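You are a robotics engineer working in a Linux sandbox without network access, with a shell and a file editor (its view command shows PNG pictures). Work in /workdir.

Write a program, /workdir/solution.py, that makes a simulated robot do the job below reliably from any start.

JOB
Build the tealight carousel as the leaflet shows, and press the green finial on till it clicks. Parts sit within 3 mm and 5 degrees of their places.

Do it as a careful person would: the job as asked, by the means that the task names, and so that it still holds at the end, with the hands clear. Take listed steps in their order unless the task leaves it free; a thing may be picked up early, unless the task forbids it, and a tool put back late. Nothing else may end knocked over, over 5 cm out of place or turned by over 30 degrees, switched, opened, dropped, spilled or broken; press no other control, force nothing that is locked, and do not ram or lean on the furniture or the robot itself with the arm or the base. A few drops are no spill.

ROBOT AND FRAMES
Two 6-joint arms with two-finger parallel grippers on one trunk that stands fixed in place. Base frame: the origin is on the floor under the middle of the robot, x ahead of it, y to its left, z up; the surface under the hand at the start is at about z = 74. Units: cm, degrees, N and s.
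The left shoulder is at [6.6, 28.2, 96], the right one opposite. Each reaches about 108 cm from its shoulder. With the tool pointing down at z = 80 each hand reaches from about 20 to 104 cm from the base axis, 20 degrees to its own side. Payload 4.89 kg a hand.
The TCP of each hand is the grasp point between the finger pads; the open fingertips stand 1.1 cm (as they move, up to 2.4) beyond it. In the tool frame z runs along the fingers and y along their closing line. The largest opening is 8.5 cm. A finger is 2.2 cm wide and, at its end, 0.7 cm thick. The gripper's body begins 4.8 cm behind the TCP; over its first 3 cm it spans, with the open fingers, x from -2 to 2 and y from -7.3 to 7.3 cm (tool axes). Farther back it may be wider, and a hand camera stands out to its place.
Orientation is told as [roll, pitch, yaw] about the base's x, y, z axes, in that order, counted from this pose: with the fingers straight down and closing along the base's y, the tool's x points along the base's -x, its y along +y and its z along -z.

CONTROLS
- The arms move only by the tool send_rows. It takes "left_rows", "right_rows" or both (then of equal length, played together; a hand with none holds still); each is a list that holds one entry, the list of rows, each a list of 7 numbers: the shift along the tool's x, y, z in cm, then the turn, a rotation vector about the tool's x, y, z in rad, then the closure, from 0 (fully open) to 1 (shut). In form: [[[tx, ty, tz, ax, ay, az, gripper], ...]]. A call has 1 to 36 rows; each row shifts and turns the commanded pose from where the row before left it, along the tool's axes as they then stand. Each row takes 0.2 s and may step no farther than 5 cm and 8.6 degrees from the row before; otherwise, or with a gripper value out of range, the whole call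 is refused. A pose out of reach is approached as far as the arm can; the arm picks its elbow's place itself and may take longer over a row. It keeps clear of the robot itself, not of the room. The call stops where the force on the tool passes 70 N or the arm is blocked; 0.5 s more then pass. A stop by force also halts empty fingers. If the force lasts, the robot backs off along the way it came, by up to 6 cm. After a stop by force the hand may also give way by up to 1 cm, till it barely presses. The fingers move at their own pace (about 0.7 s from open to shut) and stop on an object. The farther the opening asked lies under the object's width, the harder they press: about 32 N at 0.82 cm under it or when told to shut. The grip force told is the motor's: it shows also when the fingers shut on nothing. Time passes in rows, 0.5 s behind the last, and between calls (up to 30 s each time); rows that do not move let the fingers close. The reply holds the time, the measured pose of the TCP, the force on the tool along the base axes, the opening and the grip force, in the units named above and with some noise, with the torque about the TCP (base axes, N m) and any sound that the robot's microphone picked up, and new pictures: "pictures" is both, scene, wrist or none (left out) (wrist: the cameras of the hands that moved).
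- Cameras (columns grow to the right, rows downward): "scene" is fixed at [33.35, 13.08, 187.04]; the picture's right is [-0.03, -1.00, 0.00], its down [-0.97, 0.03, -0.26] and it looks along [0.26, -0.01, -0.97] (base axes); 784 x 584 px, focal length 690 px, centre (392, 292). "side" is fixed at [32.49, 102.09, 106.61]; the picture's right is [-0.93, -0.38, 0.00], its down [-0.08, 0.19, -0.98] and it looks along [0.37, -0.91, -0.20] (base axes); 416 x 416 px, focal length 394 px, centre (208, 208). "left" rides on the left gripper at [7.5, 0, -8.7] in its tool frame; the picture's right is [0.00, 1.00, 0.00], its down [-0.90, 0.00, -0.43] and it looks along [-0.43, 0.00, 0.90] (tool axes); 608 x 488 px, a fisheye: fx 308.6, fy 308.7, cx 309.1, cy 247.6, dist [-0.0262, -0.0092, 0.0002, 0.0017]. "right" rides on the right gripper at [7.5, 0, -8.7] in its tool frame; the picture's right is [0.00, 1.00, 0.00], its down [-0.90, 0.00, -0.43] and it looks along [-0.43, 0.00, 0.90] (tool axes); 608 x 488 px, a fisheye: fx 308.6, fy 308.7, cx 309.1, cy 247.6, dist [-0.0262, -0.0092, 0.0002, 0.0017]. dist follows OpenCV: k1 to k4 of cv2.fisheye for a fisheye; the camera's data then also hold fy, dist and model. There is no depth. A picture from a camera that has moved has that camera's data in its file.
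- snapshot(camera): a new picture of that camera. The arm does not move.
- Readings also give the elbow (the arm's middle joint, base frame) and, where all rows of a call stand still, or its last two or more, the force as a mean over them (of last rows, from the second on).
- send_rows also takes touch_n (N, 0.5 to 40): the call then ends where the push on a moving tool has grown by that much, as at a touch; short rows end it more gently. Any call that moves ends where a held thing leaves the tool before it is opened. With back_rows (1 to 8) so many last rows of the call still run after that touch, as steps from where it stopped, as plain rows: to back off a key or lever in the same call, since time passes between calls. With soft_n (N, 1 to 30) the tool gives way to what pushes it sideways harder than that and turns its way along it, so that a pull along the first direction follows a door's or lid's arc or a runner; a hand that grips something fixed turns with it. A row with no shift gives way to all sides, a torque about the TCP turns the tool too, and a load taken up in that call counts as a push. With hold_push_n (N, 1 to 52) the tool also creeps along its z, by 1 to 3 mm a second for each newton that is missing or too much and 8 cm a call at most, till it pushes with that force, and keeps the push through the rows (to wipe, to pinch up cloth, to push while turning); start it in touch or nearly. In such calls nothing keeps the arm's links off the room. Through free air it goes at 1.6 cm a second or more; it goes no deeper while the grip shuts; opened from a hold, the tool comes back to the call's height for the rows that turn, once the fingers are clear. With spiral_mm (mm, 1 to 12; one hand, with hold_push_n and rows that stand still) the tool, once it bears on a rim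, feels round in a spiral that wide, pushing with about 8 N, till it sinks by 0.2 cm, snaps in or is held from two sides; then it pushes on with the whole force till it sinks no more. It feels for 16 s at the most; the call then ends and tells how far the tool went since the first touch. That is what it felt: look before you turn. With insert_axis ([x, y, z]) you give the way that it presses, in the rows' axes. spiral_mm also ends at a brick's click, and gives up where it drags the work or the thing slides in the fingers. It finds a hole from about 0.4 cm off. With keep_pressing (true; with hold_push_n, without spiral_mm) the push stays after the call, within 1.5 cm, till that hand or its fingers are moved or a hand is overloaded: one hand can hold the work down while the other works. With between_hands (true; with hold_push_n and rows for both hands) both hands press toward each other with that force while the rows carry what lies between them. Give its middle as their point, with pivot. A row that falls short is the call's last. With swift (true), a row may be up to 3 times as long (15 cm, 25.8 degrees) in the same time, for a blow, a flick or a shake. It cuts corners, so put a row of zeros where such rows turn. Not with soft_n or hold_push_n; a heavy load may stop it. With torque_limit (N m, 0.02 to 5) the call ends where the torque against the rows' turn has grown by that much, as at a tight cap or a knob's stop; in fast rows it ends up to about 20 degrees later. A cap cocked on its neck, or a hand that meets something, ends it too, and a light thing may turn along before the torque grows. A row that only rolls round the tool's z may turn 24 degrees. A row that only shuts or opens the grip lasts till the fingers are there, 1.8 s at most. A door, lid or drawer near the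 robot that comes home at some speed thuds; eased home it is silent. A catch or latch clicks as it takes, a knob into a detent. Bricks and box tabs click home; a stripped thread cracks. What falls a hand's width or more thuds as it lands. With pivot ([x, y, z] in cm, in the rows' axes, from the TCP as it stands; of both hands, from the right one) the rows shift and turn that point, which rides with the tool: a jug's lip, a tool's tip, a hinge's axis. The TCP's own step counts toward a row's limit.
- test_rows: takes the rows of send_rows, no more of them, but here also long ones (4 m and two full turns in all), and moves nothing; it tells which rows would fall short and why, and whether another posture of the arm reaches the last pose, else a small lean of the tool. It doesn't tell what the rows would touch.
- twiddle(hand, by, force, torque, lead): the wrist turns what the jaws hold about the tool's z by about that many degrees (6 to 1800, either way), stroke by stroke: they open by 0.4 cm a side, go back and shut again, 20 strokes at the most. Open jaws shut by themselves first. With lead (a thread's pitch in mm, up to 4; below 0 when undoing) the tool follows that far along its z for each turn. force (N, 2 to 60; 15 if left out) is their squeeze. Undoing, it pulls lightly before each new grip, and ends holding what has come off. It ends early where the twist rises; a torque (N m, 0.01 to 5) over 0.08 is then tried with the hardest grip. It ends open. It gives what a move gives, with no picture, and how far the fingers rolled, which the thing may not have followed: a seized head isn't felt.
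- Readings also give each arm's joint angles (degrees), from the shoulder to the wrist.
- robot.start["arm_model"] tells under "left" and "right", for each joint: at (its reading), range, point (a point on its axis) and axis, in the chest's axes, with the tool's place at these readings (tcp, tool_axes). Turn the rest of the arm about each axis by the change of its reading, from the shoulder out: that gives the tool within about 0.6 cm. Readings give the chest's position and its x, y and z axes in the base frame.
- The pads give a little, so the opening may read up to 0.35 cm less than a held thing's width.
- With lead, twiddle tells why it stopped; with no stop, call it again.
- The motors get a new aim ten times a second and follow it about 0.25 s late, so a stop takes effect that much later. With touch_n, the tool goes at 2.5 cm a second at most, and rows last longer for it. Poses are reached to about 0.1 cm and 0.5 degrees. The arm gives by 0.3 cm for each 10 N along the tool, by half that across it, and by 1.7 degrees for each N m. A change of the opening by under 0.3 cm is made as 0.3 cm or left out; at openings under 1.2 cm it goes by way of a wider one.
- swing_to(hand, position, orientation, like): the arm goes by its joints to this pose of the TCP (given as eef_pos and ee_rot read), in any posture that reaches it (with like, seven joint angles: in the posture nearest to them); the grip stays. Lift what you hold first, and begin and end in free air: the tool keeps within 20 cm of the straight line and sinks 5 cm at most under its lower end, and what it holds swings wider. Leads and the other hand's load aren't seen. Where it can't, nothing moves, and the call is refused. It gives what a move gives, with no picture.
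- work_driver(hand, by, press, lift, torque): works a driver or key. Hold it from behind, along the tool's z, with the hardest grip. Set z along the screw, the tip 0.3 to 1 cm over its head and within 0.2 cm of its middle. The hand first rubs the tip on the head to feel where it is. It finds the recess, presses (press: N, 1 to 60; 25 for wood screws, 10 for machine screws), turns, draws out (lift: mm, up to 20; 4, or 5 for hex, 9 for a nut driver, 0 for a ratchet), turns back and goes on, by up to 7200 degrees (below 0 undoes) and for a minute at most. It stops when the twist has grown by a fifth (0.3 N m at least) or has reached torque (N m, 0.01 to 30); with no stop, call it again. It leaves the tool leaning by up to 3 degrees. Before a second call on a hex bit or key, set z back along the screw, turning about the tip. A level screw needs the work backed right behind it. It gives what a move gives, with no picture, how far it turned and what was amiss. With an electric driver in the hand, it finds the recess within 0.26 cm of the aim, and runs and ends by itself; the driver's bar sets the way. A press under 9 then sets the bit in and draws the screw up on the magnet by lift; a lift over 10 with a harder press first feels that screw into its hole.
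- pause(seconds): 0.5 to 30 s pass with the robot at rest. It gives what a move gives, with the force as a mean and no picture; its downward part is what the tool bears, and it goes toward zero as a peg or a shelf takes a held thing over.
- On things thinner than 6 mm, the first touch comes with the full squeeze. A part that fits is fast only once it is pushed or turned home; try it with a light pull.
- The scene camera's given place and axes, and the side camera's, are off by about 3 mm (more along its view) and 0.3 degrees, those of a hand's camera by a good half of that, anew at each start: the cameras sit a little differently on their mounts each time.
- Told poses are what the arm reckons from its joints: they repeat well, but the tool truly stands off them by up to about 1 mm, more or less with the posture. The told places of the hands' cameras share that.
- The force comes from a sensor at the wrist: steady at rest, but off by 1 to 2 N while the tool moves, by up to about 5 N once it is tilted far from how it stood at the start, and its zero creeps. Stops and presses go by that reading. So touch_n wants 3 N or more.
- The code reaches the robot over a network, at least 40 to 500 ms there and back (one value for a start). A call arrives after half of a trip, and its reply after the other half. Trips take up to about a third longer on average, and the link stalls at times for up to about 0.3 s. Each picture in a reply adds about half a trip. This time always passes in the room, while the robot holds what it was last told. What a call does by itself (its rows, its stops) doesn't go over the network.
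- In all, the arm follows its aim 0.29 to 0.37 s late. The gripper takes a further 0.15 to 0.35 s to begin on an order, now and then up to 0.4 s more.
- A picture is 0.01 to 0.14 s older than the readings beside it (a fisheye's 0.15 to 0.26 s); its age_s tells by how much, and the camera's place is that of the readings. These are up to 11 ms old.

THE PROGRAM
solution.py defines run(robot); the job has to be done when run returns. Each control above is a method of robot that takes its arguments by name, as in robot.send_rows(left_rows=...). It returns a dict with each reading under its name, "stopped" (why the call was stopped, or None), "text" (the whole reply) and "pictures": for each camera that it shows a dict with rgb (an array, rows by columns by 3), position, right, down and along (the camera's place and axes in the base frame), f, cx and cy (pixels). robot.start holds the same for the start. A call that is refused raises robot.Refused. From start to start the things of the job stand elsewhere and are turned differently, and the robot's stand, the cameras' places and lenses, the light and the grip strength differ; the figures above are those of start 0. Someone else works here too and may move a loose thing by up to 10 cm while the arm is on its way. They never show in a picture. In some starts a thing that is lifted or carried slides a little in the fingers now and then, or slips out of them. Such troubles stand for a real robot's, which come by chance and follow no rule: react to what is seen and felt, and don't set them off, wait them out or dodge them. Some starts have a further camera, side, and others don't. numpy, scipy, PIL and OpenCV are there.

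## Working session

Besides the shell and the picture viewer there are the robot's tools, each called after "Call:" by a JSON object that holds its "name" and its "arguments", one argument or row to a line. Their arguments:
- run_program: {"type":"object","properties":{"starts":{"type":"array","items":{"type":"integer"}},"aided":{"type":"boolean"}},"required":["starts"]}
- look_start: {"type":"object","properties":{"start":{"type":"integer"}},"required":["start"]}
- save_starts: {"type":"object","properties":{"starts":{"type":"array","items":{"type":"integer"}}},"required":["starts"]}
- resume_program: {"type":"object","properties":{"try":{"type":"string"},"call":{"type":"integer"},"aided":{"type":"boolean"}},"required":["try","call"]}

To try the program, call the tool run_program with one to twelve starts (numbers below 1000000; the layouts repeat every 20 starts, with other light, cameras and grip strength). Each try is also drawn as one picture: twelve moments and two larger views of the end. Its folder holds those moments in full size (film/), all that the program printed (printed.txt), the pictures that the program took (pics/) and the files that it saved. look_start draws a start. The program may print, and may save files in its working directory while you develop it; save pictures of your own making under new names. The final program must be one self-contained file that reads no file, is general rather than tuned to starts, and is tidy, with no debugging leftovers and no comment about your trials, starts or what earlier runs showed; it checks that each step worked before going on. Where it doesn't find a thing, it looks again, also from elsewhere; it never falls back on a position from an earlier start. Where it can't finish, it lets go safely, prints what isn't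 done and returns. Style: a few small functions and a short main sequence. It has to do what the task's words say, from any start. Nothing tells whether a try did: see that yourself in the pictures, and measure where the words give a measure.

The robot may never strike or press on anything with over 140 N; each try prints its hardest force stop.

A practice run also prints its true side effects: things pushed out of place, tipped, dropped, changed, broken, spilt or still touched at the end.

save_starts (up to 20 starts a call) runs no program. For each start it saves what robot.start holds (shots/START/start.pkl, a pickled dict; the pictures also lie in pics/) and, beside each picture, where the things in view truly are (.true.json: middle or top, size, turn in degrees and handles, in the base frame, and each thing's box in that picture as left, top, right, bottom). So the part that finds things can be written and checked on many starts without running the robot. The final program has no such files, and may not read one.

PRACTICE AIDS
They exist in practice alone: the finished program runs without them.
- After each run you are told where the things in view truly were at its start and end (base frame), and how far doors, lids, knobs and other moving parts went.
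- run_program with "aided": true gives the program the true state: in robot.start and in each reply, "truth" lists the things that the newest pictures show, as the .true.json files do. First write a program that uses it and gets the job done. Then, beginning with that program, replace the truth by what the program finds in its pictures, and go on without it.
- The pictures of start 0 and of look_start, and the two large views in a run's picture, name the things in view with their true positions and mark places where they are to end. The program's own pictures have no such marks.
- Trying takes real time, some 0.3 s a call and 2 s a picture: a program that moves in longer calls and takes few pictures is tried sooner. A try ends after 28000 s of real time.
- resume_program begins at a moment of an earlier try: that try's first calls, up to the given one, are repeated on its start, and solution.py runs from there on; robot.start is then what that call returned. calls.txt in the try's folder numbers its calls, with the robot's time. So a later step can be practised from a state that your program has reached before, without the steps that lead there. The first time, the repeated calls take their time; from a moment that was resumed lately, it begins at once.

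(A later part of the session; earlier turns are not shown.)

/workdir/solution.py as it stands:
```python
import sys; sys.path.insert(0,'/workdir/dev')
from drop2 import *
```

Call:
{"name": "run_program", "arguments": {
  "starts": [3,6,12,13,9,15,16,18]
}}

```text
start 3: the program ran to its end; ended at 1370 s after 618 calls; force stops 0; side effects: none; picture: runs/047_start3/film.png
truly, at the start (base frame, cm): carousel base middle [71.5, 13.0, 76.0], turned -95.0 degrees; tealight middle [63.0, 45.1, 75.1], turned -126.0 degrees; tealight middle [58.1, 37.3, 75.1], turned -110.0 degrees; tealight middle [71.2, 49.6, 75.1], turned 177.0 degrees; tealight middle [45.0, 45.8, 75.1], turned 133.0 degrees; green mast middle [67.2, 34.3, 80.3], turned 92.0 degrees; brass spindle middle [56.9, 18.9, 77.5], turned -99.0 degrees; red hub middle [53.6, -14.3, 75.3], turned 46.0 degrees; wooden vane middle [79.2, -4.5, 75.1], turned -76.0 degrees; wooden vane middle [65.8, -28.7, 76.3], turned -25.0 degrees; wooden vane middle [81.8, -34.3, 75.1], turned 78.0 degrees; wooden vane middle [88.6, -8.5, 75.1], turned 23.0 degrees; wooden vane middle [48.9, 4.0, 75.1], turned 72.0 degrees; wooden vane middle [61.9, -6.6, 75.1], turned -107.0 degrees; green finial middle [55.7, 26.4, 74.9], turned -34.0 degrees; vane holder middle [67.2, -14.5, 75.4], turned -90.0 degrees
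truly, at the end (base frame, cm): carousel base middle [71.5, 13.0, 76.0], turned -95.0 degrees; tealight middle [76.5, 17.2, 76.9], turned -145.0 degrees; tealight middle [67.2, 18.1, 76.9], turned -131.0 degrees; tealight middle [66.4, 8.8, 76.9], turned 143.0 degrees; tealight middle [75.7, 8.0, 76.9], turned 87.0 degrees; green mast middle [71.5, 13.0, 81.5], turned 66.0 degrees; brass spindle middle [71.5, 13.0, 89.0], turned -104.0 degrees; red hub middle [71.5, 13.0, 90.0], turned 84.0 degrees; wooden vane middle [70.9, 6.6, 91.0], turned -96.0 degrees; wooden vane middle [72.2, 19.4, 91.0], turned 84.0 degrees; wooden vane middle [66.3, 16.7, 91.0], turned 144.0 degrees; wooden vane middle [77.4, 15.6, 91.0], turned 24.0 degrees; wooden vane middle [65.7, 10.3, 91.0], turned -156.0 degrees; wooden vane middle [76.8, 9.2, 91.0], turned -36.0 degrees; green finial middle [71.5, 13.0, 93.1], turned -162.0 degrees; pink tablet middle [36.9, -52.0, 79.0], turned -90.0 degrees
layout 3 height -0.3 noted 1
Trouble: forced drop ('tealight', 2).
Trouble: forced drop ('mast', 0).
Trouble: forced drop ('spindle', 0).
Trouble: forced drop ('hub', 0).
Trouble: forced drop ('vane', 1).
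Trouble: forced drop ('vane', 5).
Trouble: the finial is not where it was.
Trouble: forced drop ('finial', 0).
The carousel is built, and the finial has clicked on.

start 6: the program ran to its end; ended at 1415 s after 600 calls; force stops 0; side effects: none; picture: runs/047_start6/film.png
truly, at the start (base frame, cm): carousel base middle [69.1, 15.9, 76.0], turned -93.0 degrees; tealight middle [54.4, 11.7, 75.1], turned -178.0 degrees; tealight middle [43.3, 12.0, 75.1], turned -81.0 degrees; tealight middle [60.2, 34.2, 75.1], turned 119.0 degrees; tealight middle [49.7, 35.5, 75.1], turned 75.0 degrees; green mast middle [69.0, 37.1, 80.3], turned 91.0 degrees; brass spindle middle [83.9, 8.2, 77.5], turned -72.0 degrees; red hub middle [46.9, 2.1, 75.3], turned 71.0 degrees; wooden vane middle [47.7, -9.3, 75.1], turned 11.0 degrees; wooden vane middle [84.1, -9.5, 75.1], turned -91.0 degrees; wooden vane middle [58.6, -9.7, 75.1], turned 124.0 degrees; wooden vane middle [61.0, -24.1, 75.2], turned -75.0 degrees; wooden vane middle [63.9, -37.2, 75.1], turned -154.0 degrees; wooden vane middle [73.0, -26.0, 76.5], turned 0.0 degrees; green finial middle [52.9, -20.6, 74.9], turned 130.0 degrees; vane holder middle [67.2, -14.5, 75.4], turned -90.0 degrees
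truly, at the end (base frame, cm): carousel base middle [69.1, 15.9, 76.0], turned -93.0 degrees; tealight middle [64.2, 11.4, 76.9], turned 177.0 degrees; tealight middle [64.7, 20.7, 76.9], turned -70.0 degrees; tealight middle [73.5, 11.0, 76.9], turned 86.0 degrees; tealight middle [74.0, 20.3, 76.9], turned 55.0 degrees; green mast middle [69.1, 15.9, 81.5], turned 76.0 degrees; brass spindle middle [69.1, 15.9, 89.0], turned -71.0 degrees; red hub middle [69.1, 15.9, 90.0], turned 89.0 degrees; wooden vane middle [63.4, 12.7, 91.0], turned -151.0 degrees; wooden vane middle [74.6, 12.5, 91.0], turned -31.0 degrees; wooden vane middle [69.0, 9.4, 91.0], turned -91.0 degrees; wooden vane middle [63.6, 19.2, 91.0], turned 149.0 degrees; wooden vane middle [69.2, 22.3, 91.0], turned 89.0 degrees; wooden vane middle [74.7, 19.0, 91.0], turned 29.0 degrees; green finial middle [69.1, 15.9, 93.1], turned -59.0 degrees; pink tablet middle [36.9, -52.0, 79.0], turned -90.0 degrees
layout 6 height -0.3 noted 0
Trouble: the tealight is not where it was.
Trouble: forced drop ('tealight', 2).
Trouble: forced drop ('mast', 0).
Trouble: forced drop ('spindle', 0).
Trouble: forced drop ('hub', 0).
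Trouble: forced drop ('vane', 1).
Trouble: forced drop ('vane', 5).
Trouble: forced drop ('finial', 0).
The carousel is built, and the finial has clicked on.

start 12: the program ran to its end; ended at 1208 s after 623 calls; force stops 0; side effects: none; picture: runs/047_start12/film.png
truly, at the start (base frame, cm): carousel base middle [61.7, 8.5, 76.0], turned -165.0 degrees; tealight middle [38.8, 37.3, 75.1], turned 110.0 degrees; tealight middle [58.7, 26.1, 75.1], turned 170.0 degrees; tealight middle [41.1, 24.8, 75.1], turned -15.0 degrees; tealight middle [55.8, 44.4, 75.1], turned -109.0 degrees; green mast middle [69.7, 32.3, 80.3], turned 91.0 degrees; brass spindle middle [80.5, 2.0, 77.5], turned -157.0 degrees; red hub middle [39.5, 8.2, 75.3], turned -160.0 degrees; wooden vane middle [67.5, -12.5, 75.1], turned -98.0 degrees; wooden vane middle [87.9, -9.2, 75.1], turned -45.0 degrees; wooden vane middle [42.2, -28.6, 75.1], turned -137.0 degrees; wooden vane middle [35.3, -4.9, 75.1], turned -110.0 degrees; wooden vane middle [84.7, -21.2, 75.1], turned -79.0 degrees; wooden vane middle [73.4, -29.2, 75.1], turned 4.0 degrees; green finial middle [52.5, -22.5, 74.9], turned 148.0 degrees; leaflet middle [85.6, 44.7, 87.3], turned -94.0 degrees
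truly, at the end (base frame, cm): carousel base middle [61.7, 8.5, 76.0], turned -165.0 degrees; tealight middle [67.4, 5.2, 76.9], turned 76.0 degrees; tealight middle [65.1, 14.2, 76.9], turned 155.0 degrees; tealight middle [56.0, 11.9, 76.9], turned -32.0 degrees; tealight middle [58.5, 2.8, 76.9], turned 176.0 degrees; green mast middle [61.8, 8.5, 81.5], turned 80.0 degrees; brass spindle middle [61.8, 8.5, 89.0], turned -153.0 degrees; red hub middle [61.8, 8.4, 90.0], turned -166.0 degrees; wooden vane middle [60.0, 2.2, 91.0], turned -106.0 degrees; wooden vane middle [68.0, 10.1, 91.0], turned 14.0 degrees; wooden vane middle [57.3, 13.1, 91.0], turned 134.0 degrees; wooden vane middle [66.3, 3.8, 91.0], turned -46.0 degrees; wooden vane middle [55.5, 6.8, 91.0], turned -166.0 degrees; wooden vane middle [63.5, 14.7, 91.0], turned 74.0 degrees; green finial middle [61.8, 8.5, 93.1], turned -70.0 degrees; pink tablet middle [31.9, -57.0, 79.0], turned -90.0 degrees
layout 12 height -0.3 noted 0
Trouble: the tealight slipped out of the left hand.
Trouble: forced drop ('tealight', 2).
Trouble: forced drop ('mast', 0).
Trouble: forced drop ('spindle', 0).
Trouble: forced drop ('hub', 0).
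Trouble: forced drop ('vane', 1).
Trouble: forced drop ('vane', 5).
Trouble: forced drop ('finial', 0).
The carousel is built, and the finial has clicked on.

start 13: the program ran to its end; ended at 2124 s after 1031 calls; force stops 0; side effects: none; picture: runs/047_start13/film.png
truly, at the start (base frame, cm): carousel base middle [65.0, 11.2, 76.0], turned -91.0 degrees; tealight middle [64.3, 48.6, 75.1], turned -71.0 degrees; tealight middle [56.1, 35.5, 75.1], turned -155.0 degrees; tealight middle [80.3, -2.0, 75.1], turned -123.0 degrees; tealight middle [36.6, 25.0, 75.1], turned -7.0 degrees; green mast middle [71.7, 31.7, 80.3], turned 93.0 degrees; brass spindle middle [62.3, 28.3, 77.5], turned 64.0 degrees; red hub middle [42.9, 17.3, 75.3], turned -21.0 degrees; wooden vane middle [53.7, -14.8, 75.1], turned -123.0 degrees; wooden vane middle [50.1, 1.1, 75.1], turned 77.0 degrees; wooden vane middle [74.3, -14.1, 75.1], turned 82.0 degrees; wooden vane middle [43.0, -25.4, 75.1], turned -139.0 degrees; wooden vane middle [70.5, -34.2, 75.1], turned -114.0 degrees; wooden vane middle [40.0, -7.1, 75.1], turned 157.0 degrees; green finial middle [69.5, -10.0, 74.9], turned 149.0 degrees; vane holder middle [62.2, -19.5, 75.4], turned -90.0 degrees
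truly, at the end (base frame, cm): carousel base middle [65.0, 11.2, 76.0], turned -91.0 degrees; tealight middle [69.6, 6.4, 76.9], turned -112.0 degrees; tealight middle [60.4, 15.9, 76.9], turned -171.0 degrees; tealight middle [60.3, 6.5, 76.9], turned -127.0 degrees; tealight middle [69.7, 15.9, 76.9], turned -18.0 degrees; green mast middle [65.0, 11.2, 81.5], turned 61.0 degrees; brass spindle middle [65.0, 11.2, 89.0], turned 60.0 degrees; red hub middle [65.0, 11.2, 90.0], turned -30.0 degrees; wooden vane middle [65.0, 4.8, 91.0], turned -90.0 degrees; wooden vane middle [59.4, 14.4, 91.0], turned 150.0 degrees; wooden vane middle [70.6, 8.0, 91.0], turned -30.0 degrees; wooden vane middle [59.4, 8.0, 91.0], turned -150.0 degrees; wooden vane middle [70.6, 14.4, 91.0], turned 30.0 degrees; wooden vane middle [65.0, 17.7, 91.0], turned 90.0 degrees; green finial middle [65.0, 11.2, 93.1], turned -76.0 degrees; pink tablet middle [31.9, -57.0, 79.0], turned -90.0 degrees
layout 13 height 0.35 noted 1
Trouble: forced drop ('tealight', 2).
Trouble: forced drop ('mast', 0).
Trouble: forced drop ('spindle', 0).
Trouble: forced drop ('hub', 0).
Trouble: forced drop ('vane', 1).
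Trouble: the vane could not be gripped where it lay.
Trouble: forced drop ('vane', 5).
Trouble: forced drop ('finial', 0).
The carousel is built, and the finial has clicked on.

start 9: the program ran to its end; ended at 1303 s after 626 calls; force stops 0; side effects: none; picture: runs/047_start9/film.png
truly, at the start (base frame, cm): carousel base middle [76.5, 8.4, 76.0], turned -82.0 degrees; tealight middle [70.1, 47.1, 75.1], turned -111.0 degrees; tealight middle [62.3, 30.6, 75.1], turned -128.0 degrees; tealight middle [61.2, 12.1, 75.1], turned -133.0 degrees; tealight middle [56.1, 19.2, 75.1], turned -27.0 degrees; green mast middle [74.6, 35.5, 80.3], turned 79.0 degrees; brass spindle middle [74.4, 24.1, 77.5], turned 63.0 degrees; red hub middle [54.8, -5.0, 75.3], turned 133.0 degrees; wooden vane middle [46.1, 13.3, 75.1], turned 155.0 degrees; wooden vane middle [85.7, -16.8, 75.1], turned -153.0 degrees; wooden vane middle [57.5, -37.7, 75.1], turned -20.0 degrees; wooden vane middle [58.1, -20.4, 75.1], turned -48.0 degrees; wooden vane middle [60.7, -31.7, 75.1], turned 143.0 degrees; wooden vane middle [86.0, -30.8, 75.1], turned -120.0 degrees; green finial middle [91.5, -6.6, 74.9], turned -86.0 degrees; vane holder middle [72.2, -19.5, 75.4], turned -90.0 degrees
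truly, at the end (base frame, cm): carousel base middle [76.5, 8.4, 76.0], turned -82.0 degrees; tealight middle [81.8, 4.5, 76.9], turned -147.0 degrees; tealight middle [72.6, 3.1, 76.9], turned -148.0 degrees; tealight middle [71.2, 12.4, 76.9], turned -125.0 degrees; tealight middle [80.4, 13.8, 76.9], turned -33.0 degrees; green mast middle [76.5, 8.4, 81.5], turned 50.0 degrees; brass spindle middle [76.5, 8.4, 89.0], turned 61.0 degrees; red hub middle [76.6, 8.4, 90.0], turned 157.0 degrees; wooden vane middle [82.5, 5.9, 91.0], turned -23.0 degrees; wooden vane middle [77.3, 2.0, 91.0], turned -83.0 degrees; wooden vane middle [75.8, 14.8, 91.0], turned 97.0 degrees; wooden vane middle [70.6, 10.9, 91.0], turned 157.0 degrees; wooden vane middle [71.4, 4.5, 91.0], turned -143.0 degrees; wooden vane middle [81.7, 12.3, 91.0], turned 37.0 degrees; green finial middle [76.5, 8.4, 93.1], turned 143.0 degrees; pink tablet middle [41.9, -57.0, 79.0], turned -90.0 degrees
layout 9 height -0.3 noted 1
Trouble: forced drop ('tealight', 2).
Trouble: forced drop ('mast', 0).
Trouble: forced drop ('spindle', 0).
Trouble: forced drop ('hub', 0).
Trouble: forced drop ('vane', 1).
Trouble: forced drop ('vane', 5).
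Trouble: forced drop ('finial', 0).
The carousel is built, and the finial has clicked on.

start 15: the program ran to its end; ended at 1364 s after 647 calls; force stops 0; side effects: none; picture: runs/047_start15/film.png
truly, at the start (base frame, cm): carousel base middle [65.9, 15.3, 76.0], turned 15.0 degrees; tealight middle [42.0, 24.7, 75.1], turned 57.0 degrees; tealight middle [61.0, 41.2, 75.1], turned -98.0 degrees; tealight middle [46.9, 16.5, 75.1], turned 176.0 degrees; tealight middle [50.5, 50.5, 75.1], turned -95.0 degrees; green mast middle [69.4, 40.2, 80.3], turned 75.0 degrees; brass spindle middle [61.0, 35.5, 77.5], turned -173.0 degrees; red hub middle [47.4, -6.9, 75.3], turned 171.0 degrees; wooden vane middle [68.0, -3.0, 76.5], turned 0.0 degrees; wooden vane middle [44.6, -29.6, 75.1], turned -168.0 degrees; wooden vane middle [85.8, -8.1, 75.1], turned 143.0 degrees; wooden vane middle [33.8, 8.0, 75.1], turned 141.0 degrees; wooden vane middle [35.1, -3.0, 75.1], turned 149.0 degrees; wooden vane middle [74.0, -27.7, 75.1], turned 118.0 degrees; green finial middle [48.2, -15.1, 74.9], turned 41.0 degrees; vane holder middle [62.2, -14.5, 75.4], turned -90.0 degrees
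truly, at the end (base frame, cm): carousel base middle [66.1, 15.3, 76.0], turned 14.0 degrees; tealight middle [69.5, 20.9, 76.9], turned 59.0 degrees; tealight middle [62.7, 9.6, 76.9], turned -132.0 degrees; tealight middle [71.8, 11.9, 76.9], turned 176.0 degrees; tealight middle [60.4, 18.6, 76.9], turned -126.0 degrees; green mast middle [66.0, 15.3, 81.5], turned 60.0 degrees; brass spindle middle [66.0, 15.3, 89.0], turned 159.0 degrees; red hub middle [66.0, 15.3, 90.0], turned -167.0 degrees; wooden vane middle [72.3, 16.8, 91.0], turned 13.0 degrees; wooden vane middle [61.6, 20.0, 91.0], turned 133.0 degrees; wooden vane middle [70.5, 10.6, 91.0], turned -47.0 degrees; wooden vane middle [64.2, 9.1, 91.0], turned -107.0 degrees; wooden vane middle [59.8, 13.8, 91.0], turned -167.0 degrees; wooden vane middle [67.9, 21.5, 91.0], turned 73.0 degrees; green finial middle [66.0, 15.3, 93.1], turned -99.0 degrees; pink tablet middle [31.9, -52.0, 79.0], turned -90.0 degrees
layout 15 height -0.3 noted 1
Trouble: the tealight slipped out of the left hand.
Trouble: forced drop ('tealight', 2).
Trouble: forced drop ('mast', 0).
Trouble: forced drop ('spindle', 0).
Trouble: forced drop ('hub', 0).
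Trouble: forced drop ('vane', 1).
Trouble: the vane slipped out of the right hand.
Trouble: the vane slipped out of the right hand.
Trouble: forced drop ('vane', 5).
Trouble: forced drop ('finial', 0).
The carousel is built, and the finial has clicked on.

start 16: the program ran to its end; ended at 2231 s after 902 calls; force stops 0; side effects: none; picture: runs/047_start16/film.png
truly, at the start (base frame, cm): carousel base middle [72.9, 3.5, 76.0], turned -90.0 degrees; tealight middle [63.2, 37.1, 75.1], turned 42.0 degrees; tealight middle [56.3, 19.7, 75.1], turned -161.0 degrees; tealight middle [71.6, 38.6, 75.1], turned -27.0 degrees; tealight middle [68.9, 18.8, 75.1], turned 150.0 degrees; green mast middle [77.9, 29.3, 80.3], turned 87.0 degrees; brass spindle middle [85.1, 18.5, 77.5], turned -148.0 degrees; red hub middle [52.2, -18.8, 75.3], turned 65.0 degrees; wooden vane middle [54.4, -0.2, 75.1], turned -42.0 degrees; wooden vane middle [79.8, -13.2, 75.1], turned 31.0 degrees; wooden vane middle [57.9, -32.5, 75.1], turned -8.0 degrees; wooden vane middle [88.1, -11.4, 75.1], turned 65.0 degrees; wooden vane middle [58.2, -10.4, 75.1], turned -12.0 degrees; wooden vane middle [87.5, -35.4, 75.1], turned 95.0 degrees; green finial middle [87.5, -0.9, 74.9], turned 52.0 degrees; vane holder middle [72.2, -24.5, 75.4], turned -90.0 degrees
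truly, at the end (base frame, cm): carousel base middle [72.9, 3.5, 76.0], turned -90.0 degrees; tealight middle [77.6, -1.2, 76.9], turned 17.0 degrees; tealight middle [77.6, 8.2, 76.9], turned -162.0 degrees; tealight middle [68.3, -1.1, 76.9], turned -56.0 degrees; tealight middle [68.2, 8.2, 76.9], turned 134.0 degrees; green mast middle [72.9, 3.5, 81.5], turned 73.0 degrees; brass spindle middle [72.9, 3.5, 89.0], turned -161.0 degrees; red hub middle [72.9, 3.5, 90.0], turned 90.0 degrees; wooden vane middle [67.4, 6.8, 91.0], turned 150.0 degrees; wooden vane middle [72.9, -2.9, 91.0], turned -90.0 degrees; wooden vane middle [67.4, 0.3, 91.0], turned -150.0 degrees; wooden vane middle [78.5, 6.7, 91.0], turned 30.0 degrees; wooden vane middle [78.5, 0.3, 91.0], turned -30.0 degrees; wooden vane middle [73.0, 10.0, 91.0], turned 90.0 degrees; green finial middle [72.9, 3.5, 93.1], turned 121.0 degrees; pink tablet middle [41.9, -62.0, 79.0], turned -90.0 degrees
layout 16 height 0.35 noted 0
Trouble: forced drop ('tealight', 2).
Trouble: forced drop ('mast', 0).
Trouble: forced drop ('spindle', 0).
Trouble: forced drop ('hub', 0).
Trouble: forced drop ('vane', 1).
Trouble: the vane slipped out of the left hand.
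Trouble: forced drop ('vane', 5).
Trouble: the vane could not be gripped where it lay.
Trouble: the hub is not where it was.
Trouble: the hub is not where it was.
Trouble: the hub is not where it was.
Trouble: the vane slipped out of the left hand.
Trouble: the vane could not be gripped where it lay.
Trouble: forced drop ('finial', 0).
The carousel is built, and the finial has clicked on.

start 18: the program ran to its end; ended at 1572 s after 657 calls; force stops 0; side effects: none; picture: runs/047_start18/film.png
truly, at the start (base frame, cm): carousel base middle [69.7, 8.2, 76.0], turned -88.0 degrees; tealight middle [40.1, 26.6, 75.1], turned -137.0 degrees; tealight middle [48.5, 28.8, 75.1], turned -79.0 degrees; tealight middle [63.4, 30.5, 75.1], turned 100.0 degrees; tealight middle [59.6, 23.0, 75.1], turned -90.0 degrees; green mast middle [74.9, 36.6, 80.3], turned 78.0 degrees; brass spindle middle [76.5, 21.0, 77.5], turned 68.0 degrees; red hub middle [49.6, 0.4, 75.3], turned 57.0 degrees; wooden vane middle [44.2, 11.9, 75.1], turned 137.0 degrees; wooden vane middle [56.9, -9.2, 75.1], turned 85.0 degrees; wooden vane middle [80.6, -9.8, 75.1], turned 89.0 degrees; wooden vane middle [82.2, -22.4, 75.1], turned -29.0 degrees; wooden vane middle [41.9, -16.0, 75.1], turned -105.0 degrees; wooden vane middle [56.2, -23.9, 75.1], turned -74.0 degrees; green finial middle [84.9, -41.5, 74.9], turned 112.0 degrees; vane holder middle [67.2, -19.5, 75.4], turned -90.0 degrees
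truly, at the end (base frame, cm): carousel base middle [69.7, 8.2, 76.0], turned -88.0 degrees; tealight middle [65.1, 3.4, 76.9], turned -159.0 degrees; tealight middle [74.2, 13.0, 76.9], turned -93.0 degrees; tealight middle [64.8, 12.6, 76.9], turned 105.0 degrees; tealight middle [74.5, 3.7, 76.9], turned -106.0 degrees; green mast middle [69.7, 8.2, 81.5], turned 60.0 degrees; brass spindle middle [69.7, 8.2, 89.0], turned 41.0 degrees; red hub middle [69.7, 8.2, 90.0], turned 62.0 degrees; wooden vane middle [66.7, 2.5, 91.0], turned -118.0 degrees; wooden vane middle [73.1, 2.7, 91.0], turned -58.0 degrees; wooden vane middle [63.3, 8.0, 91.0], turned -178.0 degrees; wooden vane middle [76.1, 8.5, 91.0], turned 2.0 degrees; wooden vane middle [72.7, 13.9, 91.0], turned 62.0 degrees; wooden vane middle [66.3, 13.7, 91.0], turned 122.0 degrees; green finial middle [69.7, 8.2, 93.1], turned -74.0 degrees; pink tablet middle [36.9, -57.0, 79.0], turned -90.0 degrees
layout 18 height -0.3 noted 0
Trouble: the tealight slipped out of the left hand.
Trouble: forced drop ('tealight', 2).
Trouble: forced drop ('mast', 0).
Trouble: forced drop ('spindle', 0).
Trouble: forced drop ('hub', 0).
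Trouble: forced drop ('vane', 1).
Trouble: the vane slipped out of the right hand.
Trouble: forced drop ('vane', 5).
Trouble: forced drop ('finial', 0).
The carousel is built, and the finial has clicked on.
```

```bash
cd /workdir/dev; cat t53.out
```

```text
('spindle', 'base', 0) n 12 grip 8 push 4 none []
('spindle', 'block', 0) n 6 grip 6 push 0 none []
('spindle', 'holder', 0) n 6 grip 2 push 1 none [7, 17, 22]
('spindle', 'leaflet', 0) n 6 grip 5 push 1 none []
('finial', 'base', 0) n 12 grip 1 push 3 none [1, 5, 10, 11, 15, 21, 25, 26]
('finial', 'block', 0) n 6 grip 3 push 1 none [3, 8]
('finial', 'holder', 0) n 6 grip 4 push 0 none [17, 27]
('finial', 'leaflet', 0) n 6 grip 4 push 1 none [9]
('mast', 'base', 0) n 12 grip 3 push 5 none [0, 5, 15, 21]
('mast', 'block', 0) n 6 grip 2 push 3 none [8]
('mast', 'holder', 0) n 6 grip 3 push 0 none [12, 17, 27]
('mast', 'leaflet', 0) n 6 grip 6 push 0 none []
('vane', 'base', 0) n 5 grip 5 push 0 none []
('vane', 'base', 1) n 7 grip 6 push 1 none []
('vane', 'block', 0) n 2 grip 2 push 0 none []
('vane', 'block', 1) n 4 grip 2 push 2 none []
('vane', 'holder', 0) n 2 grip 2 push 0 none []
('vane', 'holder', 1) n 4 grip 3 push 1 none []
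('vane', 'leaflet', 0) n 3 grip 3 push 0 none []
('vane', 'leaflet', 1) n 3 grip 2 push 1 none []
```

```bash
cd /workdir/dev && ls && wc -l p*.py && cat build.py
```

```text
__pycache__
bak10
bak7
bak8
bak9
base.py
build.py
dbg.py
drop.py
drop2.py
drops.txt
drops_old.txt
e1.py
e2.py
e3.py
e4.py
e5.py
e6.py
e7.py
ed.py
final.py
fitdev.py
fix0.pkl
good_015.py
good_039.py
good_041.py
ld.py
lg.sh
mkres.py
ov.py
p1_geometry.py
p2_robot.py
p3_parts.py
p4_vision.py
p5_find.py
p6_hand.py
p7_plan.py
p8_job.py
res.py
st.py
t1.py
t10.py
t11.py
t12.py
t13.py
t14.py
t15.py
t16.py
t17.py
t18.py
t19.py
t2.py
t20.py
t21.py
t22.py
t23.py
t24.py
t25.py
t26.py
t27.py
t28.py
t29.py
t3.py
t30.py
t31.py
t32.py
t33.py
t34.py
t35.py
t36.py
t37.py
t38.py
t39.py
t4.py
t40.py
t41.py
t42.py
t43.pkl
t43.py
t43_vane.pkl
t44.py
t45.py
t46.py
t5.py
t50.py
t51.py
t52.py
t53.out
t53.py
t54.py
t55.py
t6.py
t7.py
t8.py
t9.py
tb.py
tp.py
tv.py
vw.py
  173 p1_geometry.py
   95 p2_robot.py
  164 p3_parts.py
  215 p4_vision.py
  254 p5_find.py
  189 p6_hand.py
  335 p7_plan.py
  519 p8_job.py
 1944 total
"""joins the pieces into one self-contained file; with 'dev' writes the importing stub instead"""
import re,sys,glob,ast
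if 'dev' in sys.argv:
    open('/workdir/solution.py','w').write("import sys; sys.path.insert(0,'/workdir/dev')\nfrom p8_job import *\n"); sys.exit()
out=[]
for f in sorted(glob.glob('/workdir/dev/p[1-9]_*.py')):
    lines=[l for l in open(f).read().split('\n') if not re.match(r'from (p\d_\w+|dbg) import',l) and not re.match(r'\s*log\(',l) and '# DEBUG' not in l]
    out.append('\n'.join(lines).strip('\n'))
text='\n\n\n'.join(out)+'\n'
ast.parse(text); open('/workdir/dev/final.py','w').write(text)
if 'final' in sys.argv: open('/workdir/solution.py','w').write(text)
print(len(text.split('\n')),'lines; longest',max(map(len,text.split('\n'))))
```

```bash
cd /workdir/dev && cat p7_plan.py
```

```text
from p6_hand import *


# ---------------------------------------------------------------- planning

Plan = namedtuple("Plan", "cost hand grip pose")
NO_PLAN = Plan(np.inf, None, None, None)
RELEASE, HOVER = 0.7, 4.5
SETTING_DOWN = 7.0
CHANCE = np.random.default_rng(0)


class Obstacles:
    """Points to keep clear of, over a floor on which the base may stand."""

    def __init__(self, points, floor=-np.inf, base=None):
        self.tree = cKDTree(points, leafsize=64, compact_nodes=False, balanced_tree=False)
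        self.floor, self.base = floor, base

    def distance(self, points, limit):
        on_base = self.base is not None and norm(points[..., :2] - self.base.middle[:2]) < 9.5
        height = points[..., 2] - self.floor - 1.8 * on_base
        return np.minimum(self.tree.query(points, distance_upper_bound=limit)[0], height)


def arm_points(figures):
    return [apply(T, shape.surface(1.5 if shape in BALLS.values() else 0.6)) for shape, T in figures]


@functools.cache
def parked_arm(side):
    return Obstacles(np.vstack(arm_points(arm_figures(side, home(side), joints_for(side, home(side)), OPEN))))


def obstacles(cell, left_out=None, hands=()):
    """The room, the things but the one left out, the arms of these hands, and the seats that a lost part may be in."""
    fallen = [Thing(cell.lost, seat) for seat in cell.seats(cell.lost)]
    clouds = [KEEP_OFF.surface(1.2), WALL.surface(1.2) + (cell.wall - 1.2) * X, cell.cloth]
    clouds += [apply(thing.pose, thing.kind.shape.surface(np.clip(thing.kind.shape.radius / 25, 0.25, 1)))
               for thing in cell.without(left_out) + fallen]
    clouds += [points for hand in hands for points in arm_points(hand.figures())]
    return Obstacles(np.vstack(clouds), TABLE, cell.find(BASE))


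@functools.cache
def gripper_points(gap):
    """Points on the gripper, each with the room that it is to be left."""
    clouds = [shape.surface(pitch) for shape, pitch in zip(gripper(gap), (0.45, 1.3, 1.3))]
    return np.vstack(clouds), np.repeat((0.15, 0.8, 0.9), [len(points) for points in clouds])


def clearance(around, tools, gap, side=None, cargo=np.zeros((0, 3))):
    """For each tool pose: the spare room round the gripper, its cargo and, if a side is given, that arm."""
    points, margins = gripper_points(round(max(gap, 0), 1))
    groups = [(around, apply(tools, np.vstack([points, cargo])), np.r_[margins, np.zeros(len(cargo))])]
    if side:
        balls = arm_at(side, np.nan_to_num(joints_for(side, tools)))[1]
        groups += [(around, balls, BALL_RADII + 0.5), (parked_arm(-side), balls, BALL_RADII + 4)]
    room = np.full(len(tools), 3.0)
    for around, points, margins in groups:
        room = np.minimum(room, (around.distance(points, 3 + margins.max()) - margins).min(1))
    return room


def crowding(room):
    """The cost of so little spare room."""
    return np.inf if room < 0 else 3 * max(0, 0.8 - room) ** 2 + 0.1 * (3 - room)


def backed(tool, *distances):
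    return np.array([tool @ shift(z=-distance) for distance in distances])


def raised(tool, *heights):
    return np.array([shift(z=height) @ tool for height in heights])


def strain(hand, ways):
    """For each way (a few tool poses): a cost for the wrist's travel and the arm's stretch; inf if out of reach."""
    joints = joints_for(hand.side, ways).reshape(len(ways), -1, 6)
    travel = np.abs(joints[:, 0] - hand.joints) @ (0.006, 0, 0, 0.002, 0.002, 0.003)
    near_limits = np.maximum(0, np.maximum(LIMITS[:, 0] + 22 - joints, joints - LIMITS[:, 1] + 22)).sum(2).max(1)
    reachable = np.isfinite(joints).all((1, 2)) & (np.ptp(joints[..., 5], axis=1) < 90)
    return np.where(reachable, travel + near_limits / 15 + hand.whim * CHANCE.random(len(ways)), np.inf)


def cheapest(costs, complete, patience):
    """The best plan: complete(index) makes the plan of one option, which costs at least costs[index].

    Once there is a plan, the search ends after so many options in a row that are no better.
    """
    best, idle = NO_PLAN, 0
    for index in np.argsort(costs):
        if costs[index] + 0.2 >= best.cost or idle > patience:
            break
        plan = complete(index)
        best, idle = (plan, 0) if plan.cost < best.cost else (best, idle + (best.cost < np.inf))
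    return best


def plan_placing(cell, around, hand, kind, grip, chosen=None):
    """The seat at which this hand best puts in a part that it holds by this grip, or the one chosen before."""
    spins, depth = kind.spins[::2 if kind is HUB else 1], STEPS[kind].depth
    seats = np.array([seat @ spin for seat in cell.seats(kind) for spin in spins])
    if not len(seats):
        return NO_PLAN
    ways = np.array([raised(seat @ grip.tool, min(depth / 4, 0.4), depth / 2, depth + 1, depth + 5) for seat in seats])
    costs = strain(hand, ways)
    if chosen is not None:
        costs += 2 * np.abs(seats - chosen).sum((1, 2)).clip(0, 2)

    def complete(index):
        room = clearance(around, ways[index], grip.width + RELEASE, hand.side)
        return Plan(costs[index] + (crowding(room[2]) if room.min() > -0.1 else np.inf), hand, grip, seats[index])

    return cheapest(costs, complete, 6)


def plan_meeting(cell, around, giver, first, second):
    """Where the part is best held for two grips at once: low over the table, and away from the carousel."""
    left, right = (first, second)[::giver.side]
    up, across = -unit(left.tool[:3, 2] + right.tool[:3, 2]), unit(right.tool[:3, 2] - left.tool[:3, 2])
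    level = inv(pose((first.tool[:3, 3] + second.tool[:3, 3]) / 2, np.c_[np.cross(across, up), across, up]))
    spots = box(cell.wall - np.array([57, 49, 41]), (-20, -10, 0, 10, 20), (83, 88, 96, 104))
    options = np.array([(*spot, pitch) for spot in spots for pitch in (0, -25)])
    poses = np.array([pose(option[:3]) @ turn(Y, option[3]) @ level for option in options])
    costs = (options[:, 2] - 83) / 12 + np.abs(options[:, 3]) / 80
    costs += np.maximum(0, 24 - norm(options[:, :2] - cell.find(BASE).middle[:2])) / 10
    sides = [(hand, grip, poses[:, None] @ backed(grip.tool, 0, HOVER))
             for hand, grip in ((giver, first), (cell.other(giver), second))]
    costs += sum(strain(hand, ways) for hand, _, ways in sides) / 2

    def complete(index):
        room = np.min([clearance(around, ways[index], grip.width + grip.spare, hand.side)
                       for hand, grip, ways in sides])
        return Plan(costs[index] + crowding(room - 2), cell.other(giver), second, poses[index])

    return cheapest(costs, complete, 6)


def plan_handover(cell, around, giver, kind, first, placing):
    """The grip by which the other hand best takes a part over to put it in, and the part's pose for that."""
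    seconds = [(number, grip._replace(tool=spin @ grip.tool)) for number, grip in enumerate(kind.grips) if grip.final
               for spin in kind.spins[::2]]
    apart = np.array([angle(first.tool[:3, 2], grip.tool[:3, 2]) for _, grip in seconds])
    costs = np.where(np.abs(apart - 92) < 45, [grip.cost for _, grip in seconds] + ((apart - 85) / 50) ** 2, np.inf)
    holding = Obstacles(np.vstack([apply(tool, gripper_points(round(first.width + extra, 1))[0]) for extra, tool in
                                   zip((0, RELEASE, RELEASE), backed(first.tool, 0, 0, 2))]))

    def complete(index):
        number, second = seconds[index]
        cost = costs[index] + placing(cell.other(giver), number)
        if cost < np.inf:
            cost += crowding(clearance(holding, backed(second.tool, 0, 1.5, 4), second.width + second.spare).min())
        meeting = plan_meeting(cell, around, giver, first, second) if cost < np.inf else NO_PLAN
        return meeting._replace(cost=cost + meeting.cost / 4)

    return cheapest(costs, complete, 3)


def placing_costs(cell, around, kind):
    """What it costs a hand to put a part in by each of its kind's grips, worked out when first asked for."""
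    return functools.cache(lambda hand, number: plan_placing(cell, around, hand, kind, kind.grips[number]).cost)


def plan_pick(cell, part):
    """The hand and the grip to pick a part up with, so that it can be put in, if need be by the other hand."""
    kind, around = part.kind, obstacles(cell, part)
    lying = kind.turned and abs(part.pose[2, 2]) < 0.97
    level = turn(Z, np.degrees(np.arctan2(part.pose[2, 1], part.pose[2, 0])) * lying)
    options = [(hand, number, grip._replace(tool=level @ spin @ grip.tool)) for number, grip in enumerate(kind.grips)
               for spin in kind.spins for hand in cell.hands if (part.pose @ level @ spin @ grip.tool)[2, 2] < -0.45]
    tools = part.pose @ np.array([grip.tool for _, _, grip in options])
    ways = np.concatenate([tools[:, None] @ backed(np.eye(4), 0, 1, 2.5, HOVER), (shift(z=4) @ tools)[:, None]], 1)
    costs = (angle(tools[:, :3, 2], -Z) / 45) ** 2 + [grip.cost + 2.5 * (not grip.final) for _, _, grip in options]
    efforts = [strain(hand, ways) + 3 * hand.glare for hand in cell.hands]
    costs += np.where([hand is cell.hands[0] for hand, _, _ in options], *efforts)
    placing = placing_costs(cell, around, kind)

    @functools.cache
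    def onward(hand, number):
        grip = kind.grips[number]
        if grip.final and placing(hand, number) < np.inf:
            return placing(hand, number)
        return 2.5 * grip.final + min(plan_handover(cell, around, hand, kind, grip, placing).cost, SETTING_DOWN)

    def complete(index):
        hand, number, grip = options[index]
        room = clearance(around, ways[index, :1], grip.width)[0]
        for spare, penalty in ((grip.spare, 0), (0.6, 3)) if room > 0 else ():
            approach = clearance(around, ways[index], grip.width + spare, hand.side).min()
            cost = penalty + crowding(room) + crowding(approach)
            if cost < np.inf:
                return Plan(costs[index] + cost + onward(hand, number), hand, grip._replace(spare=spare), part.pose)
        return NO_PLAN

    return cheapest(costs + 0.5, complete, 60 if kind.turned else 12)


def plan_setting_down(cell, around, hand, grip):
    """A free spot within easy reach, and a way for the held part to rest there."""
    kind = hand.held.kind
    rests = [rest for rest in kind.rests if apply(rest, kind.shape.corners)[:, 2].min() < 0.5]
    handy = [rest @ spin for rest in rests[::3] for spin in kind.spins if (rest @ spin @ grip.tool)[2, 2] < -0.45]
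    rests = np.array(handy + [rest @ spin for rest in rests if abs(rest[2, 2]) > 0.99 for spin in kind.spins])
    spots = box(cell.wall - np.arange(33, 60, 4), range(-28, 33, 4), [TABLE])
    roomy = np.minimum(around.tree.query(spots + Z)[0], 13) - np.abs(spots[:, 1]) / 20
    roomy += np.minimum(norm(spots - cell.find(BASE).pose[:3, 3]), 22)
    poses = np.concatenate([pose(spot) @ rests for spot in spots[np.argsort(-roomy)[:3]]])
    ways = np.array([raised(T @ grip.tool, 0.1, 2, 5) for T in poses])
    costs = strain(hand, ways) + (angle(ways[:, 0, :3, 2], -Z) / 45) ** 2 + np.repeat((0, 0.2, 0.4), len(rests))
    costs += 5 * (poses[:, 2, 2] < -0.5)

    def complete(index):
        room = clearance(around, ways[index], grip.width + RELEASE, hand.side).min()
        return Plan(costs[index] + crowding(room + 0.1), hand, grip, poses[index])

    return cheapest(costs, complete, 6)


def plan_view(cell, point, distance, sights, screens):
    """An empty hand and a tool pose whose camera shows the point past the screens, from about one of the sights."""
    around = obstacles(cell, hands=[hand for hand in cell.hands if hand.held])
    leans = [np.eye(4)] + [turn(axis, tilt) for axis in circle(1, 0, 8) for tilt in (20, 40, 60)]
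    tools = np.array([pose(point) @ lean @ turn(Z, yaw) @ DOWN @ shift(z=-distance - extra)
                      for lean in leans for yaw in range(0, 360, 30) for extra in (0, 5)])
    eyes, hands = (tools @ CAMERA)[:, :3, 3] - point, [hand for hand in cell.hands if not hand.held]
    costs = (angle(eyes[:, None], sights).min(1) / 30) ** 2 + (angle(tools[:, :3, 2], -Z) / 50) ** 2 + norm(eyes) / 15
    for thing, grow in itertools.product(screens, (0, 0.8)):
        back = inv(thing.pose)
        costs += 2 * thing.kind.shape.hides(apply(back, point + eyes), apply(back, point + Z), grow)
    costs = np.concatenate([costs + strain(hand, tools[:, None]) + 10 * hand.glare for hand in hands])

    def complete(index):
        hand, tool = hands[index // len(tools)], tools[index % len(tools)]
        return Plan(costs[index] + crowding(clearance(around, tool[None], OPEN, hand.side)[0] - 1.5), hand, None, tool)

    return cheapest(costs, complete, 12)


def plan_poking(cell, part, point, way):
    """A hand and a tool pose, as upright as can be, that bring the shut fingertips down to a point at a part.

    From there they are free to push the part this way.
    """
    around, others, tools = obstacles(cell), obstacles(cell, part), []
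    for yaw, tilt in itertools.product(range(0, 360, 30), TILTS):
        lowest = np.array([0.7 * np.sign(tilt), 0, fingertip(0)])
        tools.append(pose(point) @ turn(Z, yaw) @ DOWN @ turn(Y, -tilt) @ pose(-lowest))
    shifts = [0.5 * Z, 3 * Z, 0.3 * way, 0.6 * way, way, way + 3 * Z, -2 * Z]
    ways = np.array([[pose(step) @ tool for step in shifts] for tool in tools])
    costs = np.concatenate([(angle(ways[:, 0, :3, 2], -Z) / 15) ** 2 + strain(hand, ways) for hand in cell.hands])

    def complete(index):
        hand, steps = cell.hands[index // len(tools)], ways[index % len(tools)]
        room = min(*clearance(around, steps[:2], 0, hand.side), *clearance(others, steps[2:-1], 0, hand.side))
        return Plan(costs[index] + crowding(room), hand, None, tools[index % len(tools)])

    return cheapest(costs, complete, 6)


def pushes(cell, part):
    """Points behind a part, with the ways from them that push it out to where it has more room; the best first."""
    points, ways = apply(part.pose, part.kind.shape.surface(0.3)), circle(1, 0, 16)
    level = TABLE + 0.4 + 1.8 * (points[:, 2].min() > TABLE + 1.4)
    pushed = points[points[:, 2] > level] + ways[:, None, None] * np.linspace(1.5, 6, 8)[:, None, None]
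    room = obstacles(cell, part).tree.query(pushed)[0].min(2)
    gain = np.minimum(room[:, -1], 4) + 0.4 * np.minimum(norm(part.middle + 6 * ways - cell.find(BASE).middle), 18)
    for way in [ways[index] for index in np.argsort(-gain) if room[index].min() > 0.3][:8]:
        for share in (0, -0.4, 0.4):
            spot = part.middle + share * part.kind.shape.radius * part.pose[:3, 2 * part.kind.turned]
            lane = (points - spot)[np.abs(np.cross(way, points - spot)[:, 2]) < 1.6]
            yield np.r_[(spot + way * (np.min(lane @ way) - 1.5))[:2], level], 7 * way


def rows_along(side, waypoints):
    """Tool poses a row apart on the way through these joint angles, slower near both ends."""
    fine = np.vstack([np.linspace(a, b, 60) for a, b in zip(waypoints, waypoints[1:])])
    tools = arm_at(side, fine)[0]
    turns = Rotation.from_matrix(tools[:-1, :3, :3].swapaxes(1, 2) @ tools[1:, :3, :3]).magnitude()
    progress = np.r_[0, np.cumsum(np.maximum(norm(np.diff(tools[:, :3, 3], axis=0)) / 3.5, np.degrees(turns) / 6.5))]
    rows = np.arange(1, int(progress[-1]) + 4)
    speeds = np.minimum(1, 0.4 * np.minimum(rows, rows[::-1]))
    marks = np.r_[0, np.cumsum(speeds)] * progress[-1] / speeds.sum()
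    return arm_at(side, np.stack([np.interp(marks, progress, column) for column in fine.T], 1))[0]


def detours(hand, goal):
    """Joint angles from the tool to the goal: straight on, then by ever higher ways, then by ways drawn by chance."""
    def joints_near(tool, joints, otherwise):
        found = joints_for(hand.side, tool)[0]
        return found if np.abs(found - joints).max() < 70 else otherwise

    start, end = hand.joints, joints_for(hand.side, goal)[0]
    yield start, end
    bends = [(0 * Z, 0 * Z), (-10 * Z, 0 * Z)] + [(0 * Z, swerve) for swerve in circle(12, 0, 4) if hand.held]
    plain = [(rise, back, back, swerve) for rise in (0, 3, 6, 10, 16, 24, 34) for back, swerve in bends]
    drawn = [(CHANCE.uniform(-10, 30), *CHANCE.normal([-5 * Z, -5 * Z, 0 * Z], [[5], [5], [12]])) for _ in range(120)]
    for rise, *retreats, swerve in plain + drawn:
        vias, top = [], max(hand.tool[2, 3], goal[2, 3]) + rise
        for joints, tool in zip((start, end), (hand.tool @ pose(retreats[0]), goal @ pose(retreats[1]))):
            behind, lift = joints_near(tool, joints, joints), max(0, top - tool[2, 3])
            leaned_back = behind - lift * np.array([0, 1, 0, 1, 0, 0])
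            vias.append([behind, joints_near(shift(z=lift) @ tool, behind, leaned_back)])
        middle = (vias[0][1] + vias[1][1]) / 2
        middle = joints_near(pose(swerve) @ arm_at(hand.side, middle)[0][0], middle, middle)
        yield np.clip([start, *vias[0], middle, *vias[1][::-1], end], *LIMITS.T)


def routes(cell, hand, goal):
    """Tool poses to the goal: first ways with ample room, which may shrink toward the ends, then tighter ones."""
    around, tight = obstacles(cell, hand.held, [cell.other(hand)]), []
    cargo = apply(hand.grip, hand.held.kind.shape.surface(0.6)) if hand.held else np.zeros((0, 3))
    retrace = [hand.trail[::-1]] * int(near(hand.tool, hand.trail[-1], 0.5, 2) and near(goal, hand.trail[0], 0.5, 2))
    fresh = (rows_along(hand.side, way) for way in detours(hand, goal))
    for number, tools in enumerate(itertools.chain(retrace, fresh)):
        room = clearance(around, tools, hand.width if hand.held else hand.opening, hand.side, cargo)
        room[:7] = np.minimum(room[:7], clearance(around, tools[:7], hand.gap))
        caution = min(1, (42 / (number + 1)) ** 1.5)
        needed = np.min([room[end] + 0.15 * caution * norm(tools[:, :3, 3] - tools[end, :3, 3]) for end in (0, -1)], 0)
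        if np.all(room > np.minimum(needed, 0.8 + 1.7 * caution) - 0.2):
            yield tools
        elif np.all(room > np.minimum(needed, 0.3) - 0.2):
            tight.append((np.exp(-room).sum(), number, tools))
    yield from (tools for _, _, tools in sorted(tight))


def plan_route(cell, hand, goal):
    if np.isnan(joints_for(hand.side, goal)).any():
        raise Trouble(f"the {hand.name} hand does not reach its goal")
    for tools in routes(cell, hand, goal):
        if hand.can_follow([*tools[1:-1], goal]):
            hand.trail = tools
            return [*(hand.tool @ inv(tools[0]) @ tools[1:2]), *tools[2:-1], goal]
    raise Trouble(f"the {hand.name} hand has no free way")
```

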